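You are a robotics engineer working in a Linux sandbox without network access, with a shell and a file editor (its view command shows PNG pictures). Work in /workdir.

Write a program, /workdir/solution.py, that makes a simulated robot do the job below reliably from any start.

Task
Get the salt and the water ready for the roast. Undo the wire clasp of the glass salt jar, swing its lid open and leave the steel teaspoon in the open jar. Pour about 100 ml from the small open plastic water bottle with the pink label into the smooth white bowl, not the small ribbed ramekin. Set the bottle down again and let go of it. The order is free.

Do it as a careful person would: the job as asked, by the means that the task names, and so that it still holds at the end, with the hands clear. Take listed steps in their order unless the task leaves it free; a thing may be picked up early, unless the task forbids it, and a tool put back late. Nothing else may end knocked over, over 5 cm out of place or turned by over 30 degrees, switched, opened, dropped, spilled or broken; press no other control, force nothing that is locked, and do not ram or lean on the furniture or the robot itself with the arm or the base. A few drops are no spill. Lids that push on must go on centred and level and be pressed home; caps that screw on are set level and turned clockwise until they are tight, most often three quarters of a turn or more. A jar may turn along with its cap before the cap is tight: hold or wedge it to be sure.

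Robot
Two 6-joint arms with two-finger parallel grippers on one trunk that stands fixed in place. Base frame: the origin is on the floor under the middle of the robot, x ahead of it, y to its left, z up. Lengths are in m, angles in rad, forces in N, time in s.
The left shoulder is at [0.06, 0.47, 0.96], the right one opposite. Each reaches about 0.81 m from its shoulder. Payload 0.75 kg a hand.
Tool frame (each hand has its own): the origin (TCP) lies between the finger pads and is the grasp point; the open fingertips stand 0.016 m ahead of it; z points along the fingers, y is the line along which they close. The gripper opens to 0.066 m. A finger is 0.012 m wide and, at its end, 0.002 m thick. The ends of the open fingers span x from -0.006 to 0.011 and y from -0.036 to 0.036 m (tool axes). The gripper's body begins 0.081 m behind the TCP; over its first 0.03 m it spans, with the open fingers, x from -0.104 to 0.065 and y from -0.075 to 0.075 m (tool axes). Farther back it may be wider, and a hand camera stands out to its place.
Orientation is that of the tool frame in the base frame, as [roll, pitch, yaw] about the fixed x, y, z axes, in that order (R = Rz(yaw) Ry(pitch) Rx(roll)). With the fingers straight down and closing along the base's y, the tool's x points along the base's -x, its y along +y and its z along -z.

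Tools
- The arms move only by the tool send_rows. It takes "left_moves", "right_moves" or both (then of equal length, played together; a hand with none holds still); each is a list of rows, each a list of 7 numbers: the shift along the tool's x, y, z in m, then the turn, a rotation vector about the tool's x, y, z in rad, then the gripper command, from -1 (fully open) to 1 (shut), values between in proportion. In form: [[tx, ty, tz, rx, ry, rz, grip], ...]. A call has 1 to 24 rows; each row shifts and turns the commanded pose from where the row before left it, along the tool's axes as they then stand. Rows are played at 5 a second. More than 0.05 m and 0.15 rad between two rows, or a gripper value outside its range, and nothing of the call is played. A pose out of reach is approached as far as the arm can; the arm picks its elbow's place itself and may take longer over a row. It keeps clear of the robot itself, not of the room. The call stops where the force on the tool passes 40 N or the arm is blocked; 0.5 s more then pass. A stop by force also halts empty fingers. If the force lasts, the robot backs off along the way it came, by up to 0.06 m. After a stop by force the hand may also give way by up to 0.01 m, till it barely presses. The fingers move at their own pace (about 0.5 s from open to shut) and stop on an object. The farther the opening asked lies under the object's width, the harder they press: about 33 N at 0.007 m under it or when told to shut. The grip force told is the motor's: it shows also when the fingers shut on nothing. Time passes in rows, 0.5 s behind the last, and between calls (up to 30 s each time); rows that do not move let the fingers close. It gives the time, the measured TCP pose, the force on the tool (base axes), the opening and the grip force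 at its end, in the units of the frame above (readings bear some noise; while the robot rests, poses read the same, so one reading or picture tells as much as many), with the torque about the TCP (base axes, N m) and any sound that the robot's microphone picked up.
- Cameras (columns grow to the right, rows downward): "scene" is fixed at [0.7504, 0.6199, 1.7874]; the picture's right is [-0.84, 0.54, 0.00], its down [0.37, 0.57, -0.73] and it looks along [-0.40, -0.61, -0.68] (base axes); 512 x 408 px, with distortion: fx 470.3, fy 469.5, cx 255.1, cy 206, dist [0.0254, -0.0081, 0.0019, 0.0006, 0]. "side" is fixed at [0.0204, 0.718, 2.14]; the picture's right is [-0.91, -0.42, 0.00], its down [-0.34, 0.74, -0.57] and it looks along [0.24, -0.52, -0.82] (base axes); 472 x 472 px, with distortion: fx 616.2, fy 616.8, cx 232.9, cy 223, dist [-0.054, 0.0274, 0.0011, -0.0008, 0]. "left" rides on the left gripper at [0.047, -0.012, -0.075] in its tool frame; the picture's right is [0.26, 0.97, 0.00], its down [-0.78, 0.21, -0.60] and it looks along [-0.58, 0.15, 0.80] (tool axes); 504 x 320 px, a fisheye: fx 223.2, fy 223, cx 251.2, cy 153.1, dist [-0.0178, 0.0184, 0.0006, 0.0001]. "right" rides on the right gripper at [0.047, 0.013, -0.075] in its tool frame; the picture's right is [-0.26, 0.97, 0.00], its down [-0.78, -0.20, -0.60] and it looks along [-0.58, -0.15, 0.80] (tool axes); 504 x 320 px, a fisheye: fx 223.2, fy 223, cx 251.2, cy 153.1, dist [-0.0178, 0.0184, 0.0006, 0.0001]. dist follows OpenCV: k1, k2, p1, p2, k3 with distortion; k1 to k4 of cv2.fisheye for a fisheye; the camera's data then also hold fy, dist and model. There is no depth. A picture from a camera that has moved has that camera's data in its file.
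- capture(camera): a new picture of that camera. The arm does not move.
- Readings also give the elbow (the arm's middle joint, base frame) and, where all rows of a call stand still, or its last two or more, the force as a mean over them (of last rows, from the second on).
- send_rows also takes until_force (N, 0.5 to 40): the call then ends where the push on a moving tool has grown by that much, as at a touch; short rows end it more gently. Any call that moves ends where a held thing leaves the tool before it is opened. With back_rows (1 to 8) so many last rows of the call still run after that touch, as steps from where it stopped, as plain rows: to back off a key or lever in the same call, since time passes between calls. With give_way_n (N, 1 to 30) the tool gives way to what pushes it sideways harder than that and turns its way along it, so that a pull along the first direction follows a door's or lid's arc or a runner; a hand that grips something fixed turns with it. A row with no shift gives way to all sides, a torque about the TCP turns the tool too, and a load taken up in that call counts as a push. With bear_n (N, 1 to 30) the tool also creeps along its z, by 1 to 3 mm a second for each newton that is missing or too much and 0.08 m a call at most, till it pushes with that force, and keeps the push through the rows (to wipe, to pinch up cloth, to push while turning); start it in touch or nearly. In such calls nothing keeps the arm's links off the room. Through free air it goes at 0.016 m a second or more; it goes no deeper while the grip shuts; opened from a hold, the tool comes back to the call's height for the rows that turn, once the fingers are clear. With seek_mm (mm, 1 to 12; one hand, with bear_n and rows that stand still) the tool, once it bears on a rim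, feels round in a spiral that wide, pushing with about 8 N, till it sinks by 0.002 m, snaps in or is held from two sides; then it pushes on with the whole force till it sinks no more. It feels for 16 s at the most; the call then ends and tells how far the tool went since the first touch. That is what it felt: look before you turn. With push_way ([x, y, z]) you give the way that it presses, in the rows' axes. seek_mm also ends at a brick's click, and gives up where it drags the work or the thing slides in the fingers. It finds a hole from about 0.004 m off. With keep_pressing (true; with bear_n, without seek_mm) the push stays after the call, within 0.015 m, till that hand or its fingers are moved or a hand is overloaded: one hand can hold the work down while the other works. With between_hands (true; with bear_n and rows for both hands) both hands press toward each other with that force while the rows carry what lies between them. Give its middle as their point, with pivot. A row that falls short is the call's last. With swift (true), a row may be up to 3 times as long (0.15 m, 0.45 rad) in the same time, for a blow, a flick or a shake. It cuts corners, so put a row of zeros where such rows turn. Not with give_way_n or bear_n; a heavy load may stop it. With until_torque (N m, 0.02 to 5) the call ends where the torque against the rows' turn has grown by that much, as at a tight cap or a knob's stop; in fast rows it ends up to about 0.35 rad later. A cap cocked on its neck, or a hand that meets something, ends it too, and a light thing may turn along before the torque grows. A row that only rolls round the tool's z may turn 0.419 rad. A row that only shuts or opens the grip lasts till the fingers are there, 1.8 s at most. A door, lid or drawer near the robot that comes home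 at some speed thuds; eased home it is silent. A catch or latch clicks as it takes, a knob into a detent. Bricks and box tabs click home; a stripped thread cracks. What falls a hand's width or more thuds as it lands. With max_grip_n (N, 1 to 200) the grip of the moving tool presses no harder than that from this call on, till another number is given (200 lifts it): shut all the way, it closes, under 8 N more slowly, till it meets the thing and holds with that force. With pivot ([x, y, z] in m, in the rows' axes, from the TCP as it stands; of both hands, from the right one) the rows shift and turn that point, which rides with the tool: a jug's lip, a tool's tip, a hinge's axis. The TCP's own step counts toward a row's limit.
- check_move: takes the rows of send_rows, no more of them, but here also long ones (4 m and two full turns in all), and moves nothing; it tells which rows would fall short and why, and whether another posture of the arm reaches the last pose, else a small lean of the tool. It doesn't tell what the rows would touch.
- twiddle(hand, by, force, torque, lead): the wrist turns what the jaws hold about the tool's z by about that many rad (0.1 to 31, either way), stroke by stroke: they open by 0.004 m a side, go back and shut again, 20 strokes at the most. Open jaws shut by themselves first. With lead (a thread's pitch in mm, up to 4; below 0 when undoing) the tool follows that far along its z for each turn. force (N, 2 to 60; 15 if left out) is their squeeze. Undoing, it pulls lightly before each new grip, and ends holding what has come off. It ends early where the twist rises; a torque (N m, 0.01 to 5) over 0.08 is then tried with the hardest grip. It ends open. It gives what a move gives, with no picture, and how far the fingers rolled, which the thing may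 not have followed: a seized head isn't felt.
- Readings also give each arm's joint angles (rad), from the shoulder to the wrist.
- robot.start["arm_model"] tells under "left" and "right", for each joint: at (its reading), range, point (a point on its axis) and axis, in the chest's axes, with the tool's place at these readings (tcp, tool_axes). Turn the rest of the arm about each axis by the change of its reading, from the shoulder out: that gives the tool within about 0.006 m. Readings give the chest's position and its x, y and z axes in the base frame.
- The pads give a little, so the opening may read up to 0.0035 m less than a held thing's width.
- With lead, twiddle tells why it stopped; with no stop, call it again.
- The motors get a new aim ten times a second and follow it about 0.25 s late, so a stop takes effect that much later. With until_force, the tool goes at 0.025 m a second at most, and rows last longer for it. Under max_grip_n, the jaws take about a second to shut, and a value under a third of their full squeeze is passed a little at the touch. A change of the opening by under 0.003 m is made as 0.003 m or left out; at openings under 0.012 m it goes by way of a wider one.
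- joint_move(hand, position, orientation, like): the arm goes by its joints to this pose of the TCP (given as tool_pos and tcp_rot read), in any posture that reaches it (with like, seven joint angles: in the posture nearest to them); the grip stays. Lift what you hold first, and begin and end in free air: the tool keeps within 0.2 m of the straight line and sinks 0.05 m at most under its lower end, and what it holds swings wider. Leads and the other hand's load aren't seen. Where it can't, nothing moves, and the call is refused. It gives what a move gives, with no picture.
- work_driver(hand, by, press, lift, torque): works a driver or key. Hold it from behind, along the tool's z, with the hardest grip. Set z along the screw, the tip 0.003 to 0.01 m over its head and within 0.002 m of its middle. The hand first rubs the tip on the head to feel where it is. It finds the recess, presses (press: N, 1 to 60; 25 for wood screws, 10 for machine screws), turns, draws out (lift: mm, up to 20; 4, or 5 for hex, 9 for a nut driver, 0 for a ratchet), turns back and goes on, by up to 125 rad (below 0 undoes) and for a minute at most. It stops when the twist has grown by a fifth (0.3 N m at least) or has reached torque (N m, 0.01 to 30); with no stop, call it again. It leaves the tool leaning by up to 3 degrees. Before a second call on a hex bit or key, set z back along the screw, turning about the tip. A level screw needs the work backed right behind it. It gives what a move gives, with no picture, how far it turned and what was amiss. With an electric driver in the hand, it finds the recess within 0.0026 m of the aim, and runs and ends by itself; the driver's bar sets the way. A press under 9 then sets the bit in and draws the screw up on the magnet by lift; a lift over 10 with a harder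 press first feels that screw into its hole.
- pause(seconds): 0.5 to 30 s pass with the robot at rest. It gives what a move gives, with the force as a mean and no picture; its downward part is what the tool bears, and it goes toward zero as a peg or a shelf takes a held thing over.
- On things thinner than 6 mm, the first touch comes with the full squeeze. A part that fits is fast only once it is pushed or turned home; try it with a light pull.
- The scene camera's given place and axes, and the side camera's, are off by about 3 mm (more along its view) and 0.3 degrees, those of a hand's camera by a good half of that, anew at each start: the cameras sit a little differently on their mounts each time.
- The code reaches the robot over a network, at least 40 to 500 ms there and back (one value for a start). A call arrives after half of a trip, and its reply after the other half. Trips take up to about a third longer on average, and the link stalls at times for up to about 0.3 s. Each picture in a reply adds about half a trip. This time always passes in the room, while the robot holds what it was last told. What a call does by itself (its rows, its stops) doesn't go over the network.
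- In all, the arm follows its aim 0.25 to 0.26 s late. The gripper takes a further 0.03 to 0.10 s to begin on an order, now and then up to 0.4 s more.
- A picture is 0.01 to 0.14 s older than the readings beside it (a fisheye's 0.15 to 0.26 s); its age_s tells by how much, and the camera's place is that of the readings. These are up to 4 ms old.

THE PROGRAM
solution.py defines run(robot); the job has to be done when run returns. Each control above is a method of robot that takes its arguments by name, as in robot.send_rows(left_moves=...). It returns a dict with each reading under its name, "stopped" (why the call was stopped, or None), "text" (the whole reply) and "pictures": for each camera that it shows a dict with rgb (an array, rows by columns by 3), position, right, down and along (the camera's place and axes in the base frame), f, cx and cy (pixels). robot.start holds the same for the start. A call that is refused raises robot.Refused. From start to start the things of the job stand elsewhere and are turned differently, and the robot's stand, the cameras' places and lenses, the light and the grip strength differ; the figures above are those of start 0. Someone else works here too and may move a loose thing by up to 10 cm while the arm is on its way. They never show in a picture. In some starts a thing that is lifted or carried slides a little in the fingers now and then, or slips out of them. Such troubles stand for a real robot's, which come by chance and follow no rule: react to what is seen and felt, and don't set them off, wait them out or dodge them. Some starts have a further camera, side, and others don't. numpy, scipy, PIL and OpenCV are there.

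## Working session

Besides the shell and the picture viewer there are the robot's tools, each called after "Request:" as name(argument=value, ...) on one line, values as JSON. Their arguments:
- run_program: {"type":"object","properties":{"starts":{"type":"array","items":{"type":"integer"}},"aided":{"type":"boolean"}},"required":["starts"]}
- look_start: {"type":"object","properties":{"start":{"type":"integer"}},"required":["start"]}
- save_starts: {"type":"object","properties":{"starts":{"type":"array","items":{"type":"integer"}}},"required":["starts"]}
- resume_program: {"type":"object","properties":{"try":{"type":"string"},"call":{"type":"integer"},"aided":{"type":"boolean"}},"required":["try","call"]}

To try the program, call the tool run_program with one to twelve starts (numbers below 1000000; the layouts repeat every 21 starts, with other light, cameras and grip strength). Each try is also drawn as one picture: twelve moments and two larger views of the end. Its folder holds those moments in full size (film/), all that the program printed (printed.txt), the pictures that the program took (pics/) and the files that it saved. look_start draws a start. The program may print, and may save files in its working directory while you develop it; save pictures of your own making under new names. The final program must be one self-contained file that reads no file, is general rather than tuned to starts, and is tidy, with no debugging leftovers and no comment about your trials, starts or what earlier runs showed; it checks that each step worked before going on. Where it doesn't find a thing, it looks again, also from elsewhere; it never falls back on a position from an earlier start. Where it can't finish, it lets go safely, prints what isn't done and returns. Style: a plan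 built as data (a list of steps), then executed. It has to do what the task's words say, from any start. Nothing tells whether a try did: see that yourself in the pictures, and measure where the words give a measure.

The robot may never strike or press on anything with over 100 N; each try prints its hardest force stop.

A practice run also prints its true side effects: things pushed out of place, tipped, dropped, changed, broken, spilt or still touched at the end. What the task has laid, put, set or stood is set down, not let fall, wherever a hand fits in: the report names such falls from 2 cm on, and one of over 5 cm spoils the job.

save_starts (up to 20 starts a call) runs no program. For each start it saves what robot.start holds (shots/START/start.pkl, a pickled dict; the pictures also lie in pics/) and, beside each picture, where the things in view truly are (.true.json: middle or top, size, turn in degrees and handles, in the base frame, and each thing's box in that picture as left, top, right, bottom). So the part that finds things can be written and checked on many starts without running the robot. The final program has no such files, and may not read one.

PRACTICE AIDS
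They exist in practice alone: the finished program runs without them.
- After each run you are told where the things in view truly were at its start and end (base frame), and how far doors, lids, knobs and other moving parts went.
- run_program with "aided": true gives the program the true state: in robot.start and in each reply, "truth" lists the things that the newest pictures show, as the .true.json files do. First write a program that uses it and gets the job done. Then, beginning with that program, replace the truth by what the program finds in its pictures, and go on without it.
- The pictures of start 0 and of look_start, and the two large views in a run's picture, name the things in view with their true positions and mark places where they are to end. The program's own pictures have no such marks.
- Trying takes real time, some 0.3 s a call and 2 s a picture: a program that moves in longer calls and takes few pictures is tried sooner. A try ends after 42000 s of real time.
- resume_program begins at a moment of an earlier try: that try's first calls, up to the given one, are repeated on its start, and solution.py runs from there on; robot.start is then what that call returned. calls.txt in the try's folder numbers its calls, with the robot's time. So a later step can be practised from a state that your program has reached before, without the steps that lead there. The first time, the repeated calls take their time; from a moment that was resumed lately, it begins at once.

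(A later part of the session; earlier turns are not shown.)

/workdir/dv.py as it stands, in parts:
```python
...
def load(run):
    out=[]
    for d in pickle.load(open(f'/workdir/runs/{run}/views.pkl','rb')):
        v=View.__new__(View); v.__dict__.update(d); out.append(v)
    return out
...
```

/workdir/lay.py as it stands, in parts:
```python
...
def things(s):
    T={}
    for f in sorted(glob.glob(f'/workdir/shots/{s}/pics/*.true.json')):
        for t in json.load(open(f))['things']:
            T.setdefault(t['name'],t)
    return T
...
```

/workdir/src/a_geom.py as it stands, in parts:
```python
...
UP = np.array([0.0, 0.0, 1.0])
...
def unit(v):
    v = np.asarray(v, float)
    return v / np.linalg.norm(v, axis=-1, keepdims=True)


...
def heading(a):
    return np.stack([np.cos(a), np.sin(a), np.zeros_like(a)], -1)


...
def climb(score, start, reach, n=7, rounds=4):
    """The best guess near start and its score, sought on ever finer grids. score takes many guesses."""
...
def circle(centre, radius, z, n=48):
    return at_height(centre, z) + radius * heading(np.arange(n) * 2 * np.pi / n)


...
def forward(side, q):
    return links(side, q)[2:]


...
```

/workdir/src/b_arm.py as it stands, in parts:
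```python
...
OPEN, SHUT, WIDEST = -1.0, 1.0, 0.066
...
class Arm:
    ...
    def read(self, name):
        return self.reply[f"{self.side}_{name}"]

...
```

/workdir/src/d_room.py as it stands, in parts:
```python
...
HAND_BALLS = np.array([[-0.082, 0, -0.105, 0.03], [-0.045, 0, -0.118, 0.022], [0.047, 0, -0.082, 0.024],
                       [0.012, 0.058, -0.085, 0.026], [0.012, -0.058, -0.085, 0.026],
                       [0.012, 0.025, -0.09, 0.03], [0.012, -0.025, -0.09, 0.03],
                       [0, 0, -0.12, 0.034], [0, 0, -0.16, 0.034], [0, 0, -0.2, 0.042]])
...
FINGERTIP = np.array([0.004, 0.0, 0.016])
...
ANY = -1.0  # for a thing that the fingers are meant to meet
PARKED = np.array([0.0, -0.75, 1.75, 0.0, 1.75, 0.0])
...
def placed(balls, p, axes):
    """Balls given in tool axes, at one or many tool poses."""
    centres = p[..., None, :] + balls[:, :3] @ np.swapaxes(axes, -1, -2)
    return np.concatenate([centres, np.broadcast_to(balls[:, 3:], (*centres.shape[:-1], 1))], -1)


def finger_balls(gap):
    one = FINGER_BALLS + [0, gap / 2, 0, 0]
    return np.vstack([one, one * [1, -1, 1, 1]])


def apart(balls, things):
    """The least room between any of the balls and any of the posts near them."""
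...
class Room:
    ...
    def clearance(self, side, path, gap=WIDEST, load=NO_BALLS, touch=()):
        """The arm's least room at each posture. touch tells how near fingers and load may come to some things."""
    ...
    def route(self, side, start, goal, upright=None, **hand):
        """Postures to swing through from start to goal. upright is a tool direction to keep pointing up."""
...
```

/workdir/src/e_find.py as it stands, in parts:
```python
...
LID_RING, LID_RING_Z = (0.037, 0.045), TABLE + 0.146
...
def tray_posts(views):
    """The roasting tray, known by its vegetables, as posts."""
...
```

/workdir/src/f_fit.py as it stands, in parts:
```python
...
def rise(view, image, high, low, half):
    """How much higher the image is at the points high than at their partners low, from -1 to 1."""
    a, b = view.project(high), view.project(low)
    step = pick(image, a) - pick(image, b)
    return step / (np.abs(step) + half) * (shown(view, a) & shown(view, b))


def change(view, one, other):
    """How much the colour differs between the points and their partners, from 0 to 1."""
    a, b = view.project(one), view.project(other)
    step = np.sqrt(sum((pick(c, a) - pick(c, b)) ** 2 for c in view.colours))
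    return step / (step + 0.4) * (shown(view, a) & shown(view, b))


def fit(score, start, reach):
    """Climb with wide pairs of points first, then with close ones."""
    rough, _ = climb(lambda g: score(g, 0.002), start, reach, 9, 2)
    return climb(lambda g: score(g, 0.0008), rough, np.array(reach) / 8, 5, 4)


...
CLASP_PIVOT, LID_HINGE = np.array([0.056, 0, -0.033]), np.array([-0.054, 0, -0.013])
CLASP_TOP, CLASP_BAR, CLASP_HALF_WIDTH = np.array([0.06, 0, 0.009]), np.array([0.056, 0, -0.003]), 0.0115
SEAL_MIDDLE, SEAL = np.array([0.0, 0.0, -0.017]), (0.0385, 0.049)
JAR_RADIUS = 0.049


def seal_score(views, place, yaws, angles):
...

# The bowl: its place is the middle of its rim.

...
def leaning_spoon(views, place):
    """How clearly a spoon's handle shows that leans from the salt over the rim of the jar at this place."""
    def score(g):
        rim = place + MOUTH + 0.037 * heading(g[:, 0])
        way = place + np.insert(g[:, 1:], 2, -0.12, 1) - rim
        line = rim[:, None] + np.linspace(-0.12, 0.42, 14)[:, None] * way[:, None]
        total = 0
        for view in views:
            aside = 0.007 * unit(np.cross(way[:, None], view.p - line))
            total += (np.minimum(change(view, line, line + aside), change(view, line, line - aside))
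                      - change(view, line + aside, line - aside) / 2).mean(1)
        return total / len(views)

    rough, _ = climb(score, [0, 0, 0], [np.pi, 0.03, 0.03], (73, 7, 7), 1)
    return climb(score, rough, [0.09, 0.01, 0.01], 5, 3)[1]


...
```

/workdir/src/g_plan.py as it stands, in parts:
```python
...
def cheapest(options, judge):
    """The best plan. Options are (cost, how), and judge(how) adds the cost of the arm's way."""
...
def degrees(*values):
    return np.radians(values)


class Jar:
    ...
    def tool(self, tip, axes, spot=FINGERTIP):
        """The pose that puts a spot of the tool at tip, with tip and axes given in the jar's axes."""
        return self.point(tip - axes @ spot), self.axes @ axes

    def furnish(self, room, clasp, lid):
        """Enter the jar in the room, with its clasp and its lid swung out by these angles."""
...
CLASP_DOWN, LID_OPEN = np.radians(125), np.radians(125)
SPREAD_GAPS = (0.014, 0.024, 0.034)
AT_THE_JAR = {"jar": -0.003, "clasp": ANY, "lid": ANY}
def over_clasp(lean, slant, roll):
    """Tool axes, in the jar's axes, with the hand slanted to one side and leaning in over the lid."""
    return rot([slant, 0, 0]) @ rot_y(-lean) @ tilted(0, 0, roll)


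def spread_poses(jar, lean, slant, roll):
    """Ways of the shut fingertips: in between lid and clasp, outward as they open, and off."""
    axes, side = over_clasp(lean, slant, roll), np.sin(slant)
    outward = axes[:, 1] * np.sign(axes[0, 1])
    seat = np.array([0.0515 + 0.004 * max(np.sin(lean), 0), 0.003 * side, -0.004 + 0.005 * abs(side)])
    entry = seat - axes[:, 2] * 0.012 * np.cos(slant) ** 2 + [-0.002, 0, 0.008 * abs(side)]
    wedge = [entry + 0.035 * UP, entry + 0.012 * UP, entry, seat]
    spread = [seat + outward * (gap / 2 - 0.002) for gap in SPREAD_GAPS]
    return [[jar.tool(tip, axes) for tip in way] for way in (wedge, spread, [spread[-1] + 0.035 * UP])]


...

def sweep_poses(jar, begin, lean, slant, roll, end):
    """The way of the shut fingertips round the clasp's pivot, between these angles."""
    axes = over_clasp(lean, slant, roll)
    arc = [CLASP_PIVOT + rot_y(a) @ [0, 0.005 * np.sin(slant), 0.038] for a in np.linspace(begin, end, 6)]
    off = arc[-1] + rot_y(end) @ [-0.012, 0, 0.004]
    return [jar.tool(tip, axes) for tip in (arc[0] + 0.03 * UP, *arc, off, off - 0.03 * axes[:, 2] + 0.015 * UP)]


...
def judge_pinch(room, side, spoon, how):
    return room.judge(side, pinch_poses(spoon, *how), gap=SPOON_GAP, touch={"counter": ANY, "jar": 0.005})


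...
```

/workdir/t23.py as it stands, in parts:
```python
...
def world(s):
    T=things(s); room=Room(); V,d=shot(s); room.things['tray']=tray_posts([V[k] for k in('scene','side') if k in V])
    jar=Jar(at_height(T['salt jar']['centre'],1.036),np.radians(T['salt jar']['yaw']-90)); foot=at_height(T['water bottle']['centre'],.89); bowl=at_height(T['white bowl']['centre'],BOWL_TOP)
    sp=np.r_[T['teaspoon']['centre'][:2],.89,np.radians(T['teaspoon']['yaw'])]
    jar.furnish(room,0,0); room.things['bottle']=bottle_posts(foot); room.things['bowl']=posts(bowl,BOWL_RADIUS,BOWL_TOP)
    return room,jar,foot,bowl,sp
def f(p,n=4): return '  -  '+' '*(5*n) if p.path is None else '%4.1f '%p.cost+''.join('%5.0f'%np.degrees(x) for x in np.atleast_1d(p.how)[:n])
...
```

```bash
cd /workdir; python3 - <<'E'
p='src/f_fit.py'; s=open(p).read()
s=s.replace('''def fit(score, start, reach):''','''def streak(view, starts, ends, apart):
    """How well thin things show along these lines, against what lies so far apart on both sides."""
    line = np.linspace(starts, ends, 12, axis=-2)
    aside = apart * unit(np.cross((ends - starts)[..., None, :], view.p - line))
    return (np.minimum(change(view, line, line + aside), change(view, line, line - aside))
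            - change(view, line + aside, line - aside) / 2).mean(-1)


def fit(score, start, reach):''')
s=s.replace('''JAR_RADIUS = 0.049

''','''JAR_RADIUS, LID_RADIUS, LID_TOP = 0.049, 0.046, 0.005
TOP_ENDS, BAR_ENDS, PIVOT_ENDS = (point + np.outer([-width, width], [0, CLASP_HALF_WIDTH, 0])
                                  for point, width in ((CLASP_TOP, 0.85), (CLASP_BAR, 1), (CLASP_PIVOT, 1)))
CLASP_WIRES = np.array([TOP_ENDS, BAR_ENDS, *zip(TOP_ENDS, BAR_ENDS), *zip(BAR_ENDS, PIVOT_ENDS)])

''')
s=s.replace('''# The bowl: its place''','''def fit_gap(view, jar):
    """The jar's place, moved across the line of sight till one close view shows the shut clasp and the lid there."""
    across = np.linalg.svd([jar.point(CLASP_BAR) - view.p])[2][1:]
    wires, front = jar.point(CLASP_WIRES), heading(jar.yaw + np.linspace(-0.8, 0.8, 24))

    def score(g):
        shifts = (g @ across)[:, None]
        edges = [rise(view, view.shade, *(jar.place + shifts + (radius + s * inward) * front for s in (1, -1)), 0.15)
                 for radius, inward in zip(LID_RING, (0.001, -0.001))]
        return streak(view, wires[:, 0] + shifts, wires[:, 1] + shifts, 0.0022).mean(1) + np.mean(edges, (0, 2))

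    best, value = climb(score, [0, 0], [0.005, 0.005], 11, 3)
    return jar.place + best @ across, value


# The bowl: its place''')
old=s[s.index("        line = rim[:, None] + np.linspace(-0.12"):s.index("    rough, _ = climb(score, [0, 0, 0], [np.pi")]
s=s.replace(old,'''        return np.mean([streak(v, rim - 0.12 * way, rim + 0.42 * way, 0.007) for v in views], 0)

''')
open(p,'w').write(s)

p='src/g_plan.py'; s=open(p).read()
old=s[s.index('def spread_poses('):s.index('def sweep_poses(')]
new='''LID_EDGE = np.vstack([circle((0, 0), LID_RADIUS, z, 72) for z in (LID_TOP, LID_TOP - 0.007)])
LID_NOSE = np.array([[x, y, -0.0075] for x in (0.047, 0.051, 0.055) for y in (-0.006, 0, 0.006)])
CLASP_INSIDE = np.linspace(*np.swapaxes(CLASP_WIRES, 0, 1), 7).reshape(-1, 3) - [0.0014, 0, 0]


@functools.cache
def wedge_seat(*how):
    """Where the shut fingertips best go between lid and clasp, in the jar's axes, and the cost of a poor hold."""
    axes = over_clasp(*how)

    def meet(points, tips, outward):
        """The room between the wedge and the points, and how far its face overlaps the near ones."""
        x, y, z = np.moveaxis((points - tips[:, None]) @ axes + FINGERTIP * [1, 0, 0], -1, 0)
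        overlap = np.minimum(-z, np.minimum(x + 0.001 - 0.36 * z, 0.0095 - 0.19 * z - x))
        aside = (y * np.sign(axes[0, 1]) * outward if outward else np.abs(y)) - 0.002 + 0.36 * np.minimum(z, 0)
        return np.maximum(aside, -overlap).min(1), np.where(aside < 0.008, overlap, -1).max(1)

    def score(tips):
        rooms, overlaps = zip(meet(LID_EDGE, tips, -1), meet(CLASP_INSIDE, tips, 1), meet(LID_NOSE, tips, 0))
        room, overlap = np.min(rooms, 0), np.min(overlaps[:2], 0)
        return 500 * (np.minimum(overlap, 0.006) + room) + 2000 * np.minimum(room, 0.001) - 20 * np.abs(tips[:, 1])

    seat, value = climb(score, [0.053, 0, 0], [0.006, 0.012, 0.008], 7, 3)
    return seat, 1.5 * max(6 - value, 0)


def spread_poses(jar, *how):
    """Ways of the fingertips: shut in between lid and clasp, outward as they open, and shut again and off."""
    axes, seat = over_clasp(*how), wedge_seat(*how)[0]
    outward, entry = axes[:, 1] * np.sign(axes[0, 1]), seat - 0.014 * axes[:, 2]
    wedge = [entry + 0.03 * UP, entry, seat]
    spread = [seat + outward * (gap / 2 - 0.001) for gap in SPREAD_GAPS]
    off = [tip + 0.006 * outward for tip in wedge[::-1]]
    return [[jar.tool(tip, axes) for tip in way] for way in (wedge, spread, off)]


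def plan_spread(room, side, jar):
    def judge(how):
        wedge, spread, off = spread_poses(jar, *how)
        return room.judge(side, [wedge[0], wedge[-1], spread[-1], off[-1]], gap=0.0, touch={**AT_THE_JAR, "jar": ANY})

    hows = itertools.product(degrees(*range(-20, 41, 5)), degrees(*range(-90, 91, 10)), degrees(-90, 90))
    return cheapest([(wedge_seat(*how)[1] + 0.3 * how[1] ** 2, how) for how in hows], judge)


'''
s=s.replace(old,new); open(p,'w').write(s)
E
cat > t50.py <<'E'
from t23 import *
for s in range(21):
    room,jar,foot,bowl,sp=world(s); t=time.time(); out='%2d'%s
    for side in('left','right'):
        p=plan_spread(room,side,jar); out+=' | '+side[0]+f(p,3)
        if p.path: seat,c=wedge_seat(*p.how); out+=' seat %3.0f%3.0f%3.0f c%.1f e%.2f'%(*seat*1000,c,min(q[2] for q in p.path))
    print(out,'%.1fs'%(time.time()-t),flush=True)
E
python3 t50.py 2>&1 | cut -c1-170 | tail -22
cat > t51.py <<'E'
from t23 import *
room,jar,foot,bowl,sp=world(1); jar.furnish(room,np.radians(106),LID_OPEN)
V=load('024_start22'); room.things['tray']=tray_posts(V[2:20]); start=V[53].joints; sp=np.array([.511,.1208,.891,.8429])
c,path=judge_pinch(room,'right',sp,degrees(40,-10,180)); print(c,start,path[0])
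for q in(start,path[0],PARKED): print({k:round(float(apart(np.concatenate([placed(HAND_BALLS,*forward('right',q)),placed(finger_balls(WIDEST),*forward('right',q))]),v)),3) for k,v in room.things.items()},room.clearance('right',[q]))
print(room.route('right',start,path[0]))
E
python3 t51.py 2>&1 | tail -8 | cut -c1-220
```

```text
 0 | l 0.6    -5   50   90 seat  50 -6  1 c0.3 e0.94 | r 0.0    10    0  -90 seat  53  0  0 c0.0 e1.06 2.4s
 1 | l 4.2    10   90  -90 seat  53 -5 11 c2.5 e0.51 | r 0.4    -5   40   90 seat  50 -7  1 c0.2 e1.44 0.0s
 2 | l 0.8   -20  -60  -90 seat  49  7  1 c0.4 e1.10 | r 0.4    20  -10  -90 seat  55 -1  1 c0.0 e0.76 0.0s
 3 | l 0.4    -5  -40  -90 seat  50  7  1 c0.2 e1.36 | r 1.0    35    0  -90 seat  57  0  1 c0.4 e0.74 0.0s
 4 | l 0.4    -5   40   90 seat  50 -7  1 c0.2 e1.10 | r 0.4    -5  -40  -90 seat  50  7  1 c0.2 e1.26 0.0s
 5 | l 0.4    -5  -40  -90 seat  50  7  1 c0.2 e1.57 | r 0.3    25    0   90 seat  55  0  1 c0.0 e0.81 0.0s
 6 | l 0.4    -5   40   90 seat  50 -7  1 c0.2 e1.26 | r 0.4    -5  -40  -90 seat  50  7  1 c0.2 e1.54 0.0s
 7 | l 3.3    30  -40   90 seat  55  0  5 c2.1 e0.46 | r 0.4    -5   40   90 seat  50 -7  1 c0.2 e1.40 0.1s
 8 | l 0.4    -5   40   90 seat  50 -7  1 c0.2 e1.16 | r 0.6   -10  -50   90 seat  50  6  1 c0.4 e1.00 0.0s
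 9 | l 0.4    -5   40   90 seat  50 -7  1 c0.2 e1.38 | r 0.4    -5  -40  -90 seat  50  7  1 c0.2 e1.17 0.0s
10 | l 0.5    -5  -40  -90 seat  50  7  1 c0.2 e0.88 | r 0.9    -5  -60  -90 seat  50  5  3 c0.4 e0.86 0.0s
11 | l 0.6    -5   50   90 seat  50 -6  1 c0.3 e0.99 | r 0.1    15  -10  -90 seat  54 -1  1 c0.0 e0.96 0.0s
12 | l 0.4    -5  -40  -90 seat  50  7  1 c0.2 e1.09 | r 1.1     0  -80  -90 seat  51  4  9 c0.5 e1.09 0.0s
13 | l 0.8   -20   60   90 seat  49 -7  1 c0.4 e1.15 | r 0.0    10    0  -90 seat  53  0  0 c0.0 e1.04 0.0s
14 | l 0.4    -5   40   90 seat  50 -7  1 c0.2 e1.50 | r 0.4    -5  -40  -90 seat  50  7  1 c0.2 e1.51 0.0s
15 | l 0.0    20    0  -90 seat  55  0  1 c0.0 e1.06 | r 1.0    -5   70  -90 seat  50 -5  3 c0.5 e1.04 0.0s
16 | l  -                  | r 0.0    15  -10  -90 seat  54 -1  1 c0.0 e1.17 0.0s
17 | l 0.5    -5  -40  -90 seat  50  7  1 c0.2 e0.92 | r 1.7     0   70  -90 seat  50 -4  3 c0.8 e0.75 0.1s
18 | l 1.1   -10  -80  -90 seat  49  5  7 c0.4 e0.90 | r 0.0    25    0  -90 seat  55  0  1 c0.0 e1.02 0.0s
19 | l  -                  | r 3.5    30   50  -90 seat  56  0  7 c2.4 e0.67 0.1s
20 | l 0.7    -5   50   90 seat  50 -6  1 c0.3 e0.93 | r 0.4    -5   40   90 seat  50 -7  1 c0.2 e1.24 0.0s
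{'counter': 0.035, 'back row': 1.0, 'tray': 1.0, 'jar': 0.089, 'clasp': 1.0, 'lid': 0.036, 'bottle': 0.106, 'bowl': 1.0} [0.0346]
{'counter': 0.289, 'back row': 1.0, 'tray': 1.0, 'jar': 1.0, 'clasp': 1.0, 'lid': 1.0, 'bottle': 1.0, 'bowl': 1.0} [0.2889]
Traceback (most recent call last):
  File "/workdir/t51.py", line 6, in <module>
    print(room.route('right',start,path[0]))
          ~~~~~~~~~~^^^^^^^^^^^^^^^^^^^^^^^
  File "src", line 636, in route
dv.Trouble: the right arm has no free way to where it is needed
```

```bash
cd /workdir && ls && wc -l src/*.py && cat mk.sh nt.sh
```

```text
dv.py
e1.py
e10.py
e11.py
e12.py
e2.py
e3.py
e4.py
e5.py
e6.py
e7.py
e8.py
e9.py
lay.py
lib0.py
mk.sh
montage.py
nt.sh
o1.txt
o2.txt
pics
recal.py
runs
sfm.py
shots
solution.py
src
start0
t1.py
t10.py
t11.py
t12.py
t13.py
t14.py
t15.py
t16.py
t17.py
t18.py
t19.py
t2.py
t20.py
t21.py
t22.py
t23.py
t24.py
t25.py
t26.py
t27.py
t28.py
t29.py
t3.py
t30.py
t31.py
t32.py
t33.py
t34.py
t35.py
t36.py
t37.py
t38.py
t39.py
t4.py
t40.py
t41.py
t42.py
t43.py
t44.py
t45.py
t46.py
t47.py
t48.py
t49.py
t5.py
t50.py
t51.py
t6.py
t7.py
t8.py
tools_list.py
v
x1.py
x2.py
x3.py
x4.py
zoom.py
   205 src/a_geom.py
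   187 src/b_arm.py
   109 src/c_calib.py
   160 src/d_room.py
    52 src/dev.py
   158 src/e_find.py
   303 src/f_fit.py
   293 src/g_plan.py
   195 src/h_job.py
   251 src/i_water.py
   143 src/j_jar.py
   134 src/k_spoon.py
    49 src/l_run.py
  2239 total
#!/bin/bash
# usage: mk.sh [extra.py] -> solution.py from src modules + dev hooks (+ experiment)
cat src/[a-l]_*.py src/dev.py $1 > solution.py && python3 -c "import ast;ast.parse(open('solution.py').read())"
#!/bin/bash
# nt.sh RUN 'regex' [width]
for d in runs/$1_start*; do echo "== $d"; grep -E "$2" $d/notes.txt | sed 's/: the force on the tool passed its limit a/ FORCE/' | cut -c1-${3:-170}; done
```

```bash
cd /workdir && cat src/a_geom.py src/b_arm.py
```

```text
"""Open the salt jar, stand the teaspoon in it and pour 100 ml of water into the white bowl."""
import collections
import functools
import itertools

import cv2
import numpy as np
from scipy import ndimage
from scipy.optimize import least_squares
from scipy.sparse.csgraph import dijkstra
from scipy.spatial.transform import Rotation

# ---------------------------------------------------------------- geometry

UP = np.array([0.0, 0.0, 1.0])
TABLE = 0.89


def unit(v):
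    v = np.asarray(v, float)
    return v / np.linalg.norm(v, axis=-1, keepdims=True)


def rot(vector):
    return Rotation.from_rotvec(vector).as_matrix()


def rotvec(matrix):
    return Rotation.from_matrix(matrix).as_rotvec()


def rot_y(a):
    c, s = np.cos(a), np.sin(a)
    return np.array([[c, 0, s], [0, 1, 0], [-s, 0, c]])


def rot_z(a):
    c, s = np.cos(a), np.sin(a)
    return np.array([[c, -s, 0], [s, c, 0], [0, 0, 1]])


def heading(a):
    return np.stack([np.cos(a), np.sin(a), np.zeros_like(a)], -1)


def bearing(v):
    return np.arctan2(v[..., 1], v[..., 0])


def wrap(a):
    return (a + np.pi) % (2 * np.pi) - np.pi


def at_height(xy, z):
    return np.array([xy[0], xy[1], z])


def tilted(azimuth, tilt, roll=0.0):
    """Tool axes with the fingers tilted from straight down toward the azimuth, then rolled."""
    return rot_z(azimuth) @ rot_y(np.pi - tilt) @ rot_z(roll)


def climb(score, start, reach, n=7, rounds=4):
    """The best guess near start and its score, sought on ever finer grids. score takes many guesses."""
    best, reach = np.array(start, float), np.array(reach, float)
    n = np.broadcast_to(n, best.shape)
    grid = np.array(list(itertools.product(*(np.linspace(-1, 1, k) for k in n))))
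    for _ in range(rounds):
        guesses = best + grid * reach
        values = score(guesses)
        best, reach = guesses[values.argmax()], reach * 2 / np.maximum(n - 1, 1)
    return best, values.max()


def circle(centre, radius, z, n=48):
    return at_height(centre, z) + radius * heading(np.arange(n) * 2 * np.pi / n)


# ---------------------------------------------------------------- kinematics
# Joints: waist, shoulder, elbow, forearm roll, wrist pitch, wrist roll, signed as on the right arm.

SHOULDER = {"left": np.array([0.06, 0.47, 0.96]), "right": np.array([0.06, -0.47, 0.96])}
JOINT_SIGN = {"left": np.array([-1, 1, 1, -1, 1, -1]), "right": np.ones(6)}
UPPER_ARM, FOREARM, HAND, UPPER_ARM_KINK = 0.3058, 0.3, 0.2, 0.1959
JOINT_LOW = np.array([-3.054, -1.815, 0.035, -3.054, -1.832, -3.054])
JOINT_HIGH = np.array([3.054, 1.221, 3.106, 3.054, 2.199, 3.054])


def links(side, q):
    """Elbow, wrist, TCP and tool axes at the joint angles q."""
    waist = rot_z(q[0])
    elbow = SHOULDER[side] + UPPER_ARM * waist @ rot_y(q[1] + UPPER_ARM_KINK)[:, 2]
    forearm = waist @ rot_y(q[1] + q[2])
    wrist = elbow + FOREARM * forearm[:, 2]
    axes = forearm @ rot_z(q[3]) @ rot_y(q[4]) @ rot_z(q[5])
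    return elbow, wrist, wrist + HAND * axes[:, 2], axes


def forward(side, q):
    return links(side, q)[2:]


def postures(side, p, axes, margin=0.0):
    """All joint angles, at least margin inside their ranges, that put the tool at this pose."""
    w = p - HAND * axes[:, 2] - SHOULDER[side]
    d = np.linalg.norm(w)
    if not 0.1 < d < UPPER_ARM + FOREARM:
        return []
    waist, lean = bearing(w), np.arctan2(np.hypot(w[0], w[1]), w[2])
    upper = lean - np.arccos((UPPER_ARM**2 + d * d - FOREARM**2) / (2 * UPPER_ARM * d))
    lower = lean + np.arccos((FOREARM**2 + d * d - UPPER_ARM**2) / (2 * FOREARM * d))
    m = (rot_z(waist) @ rot_y(lower)).T @ axes
    shoulder = upper - UPPER_ARM_KINK
    found = [np.array([waist, shoulder, lower - shoulder, np.arctan2(s * m[1, 2], s * m[0, 2]),
                       s * np.arccos(np.clip(m[2, 2], -1, 1)), np.arctan2(s * m[2, 1], -s * m[2, 0])])
             for s in (1, -1)]
    return [q for q in found if (q > JOINT_LOW + margin).all() and (q < JOINT_HIGH - margin).all()]


def posture_near(side, p, axes, like, margin=0.0):
    return min(postures(side, p, axes, margin), key=lambda q: np.abs(q - like).sum(), default=None)


# ---------------------------------------------------------------- cameras

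def pick(image, pixels, outside=0.0):
    """The image's values between its pixels."""
    return ndimage.map_coordinates(image, [pixels[..., 1], pixels[..., 0]], np.float32, order=1, cval=outside)


def blur(image, sigma):
    return cv2.GaussianBlur(image, (0, 0), sigma)


def disc(size):
    return cv2.getStructuringElement(cv2.MORPH_ELLIPSE, (size, size))


class View:
    """One picture with its lens and the place that it was taken from."""

    def __init__(self, picture, name, joints=None):
        self.name, self.joints, self.rgb = name, joints, np.asarray(picture["rgb"])
        u, _, vt = np.linalg.svd(np.column_stack([picture[k] for k in ("right", "down", "along")]))
        self.told = np.array(picture["position"], float), u @ vt
        self.p, self.axes = self.told
        self.fisheye = picture.get("model") == "fisheye"
        self.focus = np.array([picture["f"], picture.get("fy", picture["f"])], float)
        self.centre = np.array([picture["cx"], picture["cy"]], float)
        self.dist = np.array(picture.get("dist", np.zeros(5)), float)
        self.free = np.ones(self.rgb.shape[:2], np.uint8)

    def shade(self):
        """Brightness on a log scale, on which contrasts do not depend on the exposure."""
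        return np.log(self.rgb.mean(2, dtype=np.float32) + 15)

    def colours(self):
        return [np.log(self.rgb[..., i].astype(np.float32) + 15) for i in range(3)]

    def pink(self):
        r, g, b = np.moveaxis(blur(self.rgb.astype(np.float32), 0.6), -1, 0)
        return np.clip(np.minimum(r - g, 2.5 * (b - g)) / (r + 25) / 0.3, 0, 1)

    def wires(self):
        """Thin bright lines, from 0 to 1."""
        line = cv2.morphologyEx(blur(self.shade, 0.6), cv2.MORPH_TOPHAT, disc(7))
        return line / (line + 0.25)

    def _stretch(self, angle):
        return np.polyval([*self.dist[3::-1], 1.0], angle * angle)

    def project(self, points):
        v = (np.asarray(points, float) - self.p) @ self.axes
        if self.fisheye:
            r = np.hypot(v[..., 0], v[..., 1]) + 1e-12
            angle = np.minimum(np.arctan2(r, v[..., 2]), 1.6)
            return v[..., :2] * (angle * self._stretch(angle) / r)[..., None] * self.focus + self.centre
        x, y = (np.clip(v[..., i] / np.maximum(v[..., 2], 1e-6), -1.2, 1.2) for i in (0, 1))
        k1, k2, p1, p2, k3 = self.dist
        r2 = x * x + y * y
        gain = 1 + r2 * (k1 + r2 * (k2 + r2 * k3))
        return np.stack([x * gain + 2 * p1 * x * y + p2 * (r2 + 2 * x * x),
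                         y * gain + 2 * p2 * x * y + p1 * (r2 + 2 * y * y)], -1) * self.focus + self.centre

    def sights(self, pixels):
        """Unit rays through the pixels, in the camera's own axes."""
        m = (np.asarray(pixels, float) - self.centre) / self.focus
        if self.fisheye:
            angle = r = np.linalg.norm(m, axis=-1, keepdims=True) + 1e-12
            for _ in range(8):
                angle = r / self._stretch(angle)
            return np.concatenate([m * np.sin(angle) / r, np.cos(angle)], -1)
        m = cv2.undistortPoints(m.reshape(-1, 1, 2), np.eye(3), self.dist).reshape(m.shape)
        return unit(np.concatenate([m, np.ones_like(m[..., :1])], -1))

    def rays(self, pixels):
        return self.sights(pixels) @ self.axes.T

    def at_level(self, pixels, z):
        rays = self.rays(pixels)
        return self.p + rays * ((z - self.p[2]) / rays[..., 2:])
# ---------------------------------------------------------------- arms

OPEN, SHUT, WIDEST = -1.0, 1.0, 0.066
HALF_PLAY = np.array([0.002, 0.012, 0.009, 0.003, 0.006, 0.003])  # joint lag that friction causes
SAG = np.array([0.0, 0.007, 0.004, 0.0, 0.003, 0.0])
LONGEST_SWING = np.array([0.8, 0.6, 0.7, 1.0, 0.8, 1.5])
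STRETCHED = 1.15  # with the elbow straighter than this, friction alone can read as the force that stops a move


class Trouble(Exception):
    """A step could not be done."""


def opening(gap):
    return float(np.clip(1 - 2 * gap / WIDEST, OPEN, SHUT))


def between(start, end, step, turn):
    """Poses on the straight way from start (left out) to end."""
    (p, a), (goal, b) = start, end
    twist = rotvec(a.T @ b)
    n = max(1, int(np.ceil(max(np.linalg.norm(goal - p) / step, np.linalg.norm(twist) / turn))))
    return [(p + (goal - p) * t, a @ rot(twist * t)) for t in np.arange(1, n + 1) / n]


class Arm:
    """One arm, steered in true joint angles: its readings plus the offsets that calibration finds."""

    def __init__(self, robot, side):
        self.robot, self.side, self.reply = robot, side, robot.start
        self.offset, self.mount = np.zeros(6), np.zeros(6)
        self.grip = OPEN
        self.way = np.zeros(6)
        self.trim = -SAG
        self.goal = self.readings()
        self.aim = forward(side, self.goal)
        self.mounted = View(robot.start["pictures"][side], side).told, self.aim

    def read(self, name):
        return self.reply[f"{self.side}_{name}"]

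    def readings(self):
        """The joint angles as read, sharpened by the finer reading of the tool's pose."""
        q = np.delete(np.array(self.read("joint angles"), float), 2) * JOINT_SIGN[self.side]
        axes = Rotation.from_euler("xyz", self.read("tcp_rot")).as_matrix()
        exact = posture_near(self.side, np.array(self.read("tool_pos"), float), axes, q)
        return q if exact is None or np.abs(exact - q).max() > 0.006 else exact

    def joints(self):
        return self.readings() + self.offset

    def pose(self):
        return forward(self.side, self.joints())

    def target(self):
        """The pose that the arm was last sent to."""
        return forward(self.side, self.goal + self.offset)

    def _order(self, q):
        """The joint command that brings the arm to q, with friction and sag made up for."""
        step = q - self.offset - self.goal
        self.way = np.where(np.abs(step) > 0.001, np.sign(step), self.way)
        self.goal = q - self.offset
        return np.clip(self.goal + self.trim + self.way * HALF_PLAY, JOINT_LOW + 0.02, JOINT_HIGH - 0.02)

    def _rows(self, q):
        rows = []
        for p, axes in between(self.aim, forward(self.side, self._order(q)), 0.049, 0.148):
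            rows.append([*self.aim[1].T @ (p - self.aim[0]), *rotvec(self.aim[1].T @ axes), self.grip])
            self.aim = p, axes
        return rows

    def _stopped(self):
        if self.reply["stopped"]:
            self.goal, self.way = self.readings(), np.zeros(6)
            self.aim = forward(self.side, self.goal + self.trim)
        return self.reply["stopped"]

    def _stopped_by_friction(self):
        return "passed its limit" in (self.reply["stopped"] or "") and self.goal[2] < STRETCHED

    def _send(self, path, rest, options):
        rows = [row for q in path for row in self._rows(q)]
        rows += [[0.0] * 6 + [self.grip]] * rest
        for part in np.array_split(np.array(rows), -(-len(rows) // 24)):
            self.reply = self.robot.send_rows(**{f"{self.side}_moves": part.tolist()}, **options)
            if self._stopped():
                break

    def play(self, path, rest=1, **options):
        """Go through true joint angles, about one a row. Returns why it stopped, or None."""
        for _ in range(3):
            self._send(path, rest, options)
            if not self._stopped_by_friction():
                break
            if len(path):
                reached = np.abs(np.array(path) - self.joints()).sum(1).argmin()
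                ahead = [self.joints(), *path[reached:]]
                path = [q for a, b in zip(ahead, ahead[1:]) for q in np.linspace(a, b, 4)[1:]]
        return self.reply["stopped"]

    def path_through(self, poses, step=0.02, turn=0.08):
        q, start, path = self.goal + self.offset, self.target(), []
        for end in poses:
            for p, axes in between(start, end, step, turn):
                last, q = q, posture_near(self.side, p, axes, q)
                if q is None or np.abs(q - last).max() > 0.6:
                    raise Trouble(f"the {self.side} arm cannot follow the way")
                path.append(q)
            start = end
        return path

    def follow(self, poses, step=0.02, turn=0.08, **options):
        return self.play(self.path_through(poses, step, turn), **options)

    def _joint_move(self, q):
        before, order = self.goal, self._order(q)
        p, axes = forward(self.side, order)
        try:
            self.reply = self.robot.joint_move(
                hand=self.side, position=p.tolist(), orientation=Rotation.from_matrix(axes).as_euler("xyz").tolist(),
                like=np.insert(order * JOINT_SIGN[self.side], 2, 0.0).tolist())
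        except self.robot.Refused:
            self.goal = before
            return self.play(np.linspace(before + self.offset, q, 13)[1:])
        self.aim = p, axes
        return self._stopped()

    def swing(self, q):
        """Go to q by the joints, through free air."""
        for share in (1, 0.25, 0.1):
            start = self.goal + self.offset
            n = int(np.abs((q - start) / (share * LONGEST_SWING)).max()) + 1
            stopped = any(self._joint_move(goal) for goal in np.linspace(start, q, n + 1)[1:])
            if not self._stopped_by_friction():
                break
        if stopped:
            raise Trouble(f"the {self.side} arm was stopped on its way: {self.reply['stopped']}")
        self.play([])
        self.learn()

    def learn(self):
        """In free air, take what the arm misses its goal by into the trim."""
        self.trim = np.clip(self.trim + self.goal - self.readings(), -0.08, 0.08)
        self.goal = self.readings()

    def settle(self, p, axes, within=0.0012, tries=4):
        """Close in on a nearby pose in free air."""
        for _ in range(tries):
            self.learn()
            now = self.pose()
            if np.linalg.norm(now[0] - p) < within and np.linalg.norm(rotvec(now[1].T @ axes)) < 0.012:
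                break
            self.follow([(p, axes)])
        else:
            self.learn()

    def move(self, p, axes=None, step=0.02, within=0.0012):
        """Go straight to a pose through free air."""
        axes = self.target()[1] if axes is None else axes
        stopped = self.follow([(p, axes)], step)
        if stopped:
            raise Trouble(f"the {self.side} hand was stopped on its way: {stopped}")
        self.settle(p, axes, within)

    def set_grip(self, grip, rows=3, **options):
        self.grip = grip
        self.play([], rest=rows, **options)
        return self.read("finger_gap")

    def look(self):
        """A picture from the hand, with the true poses of the camera and the tool."""
        view = View(self.robot.capture(camera=self.side)["pictures"][self.side], self.side)
        (eye, eye_axes), (p, axes) = self.mounted
        change = view.told[1] @ eye_axes.T
        view.joints = posture_near(self.side, view.told[0] + change @ (p - eye), change @ axes, self.readings())
        if view.joints is None or np.abs(view.joints - self.readings()).max() > 0.02:
            view.joints = self.readings()
        mask_hand(view)
        self.place(view)
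        return view

    def place(self, view):
        view.tool = forward(self.side, view.joints + self.offset)
        view.p, view.axes = true_camera(view, self.offset, self.mount)
```

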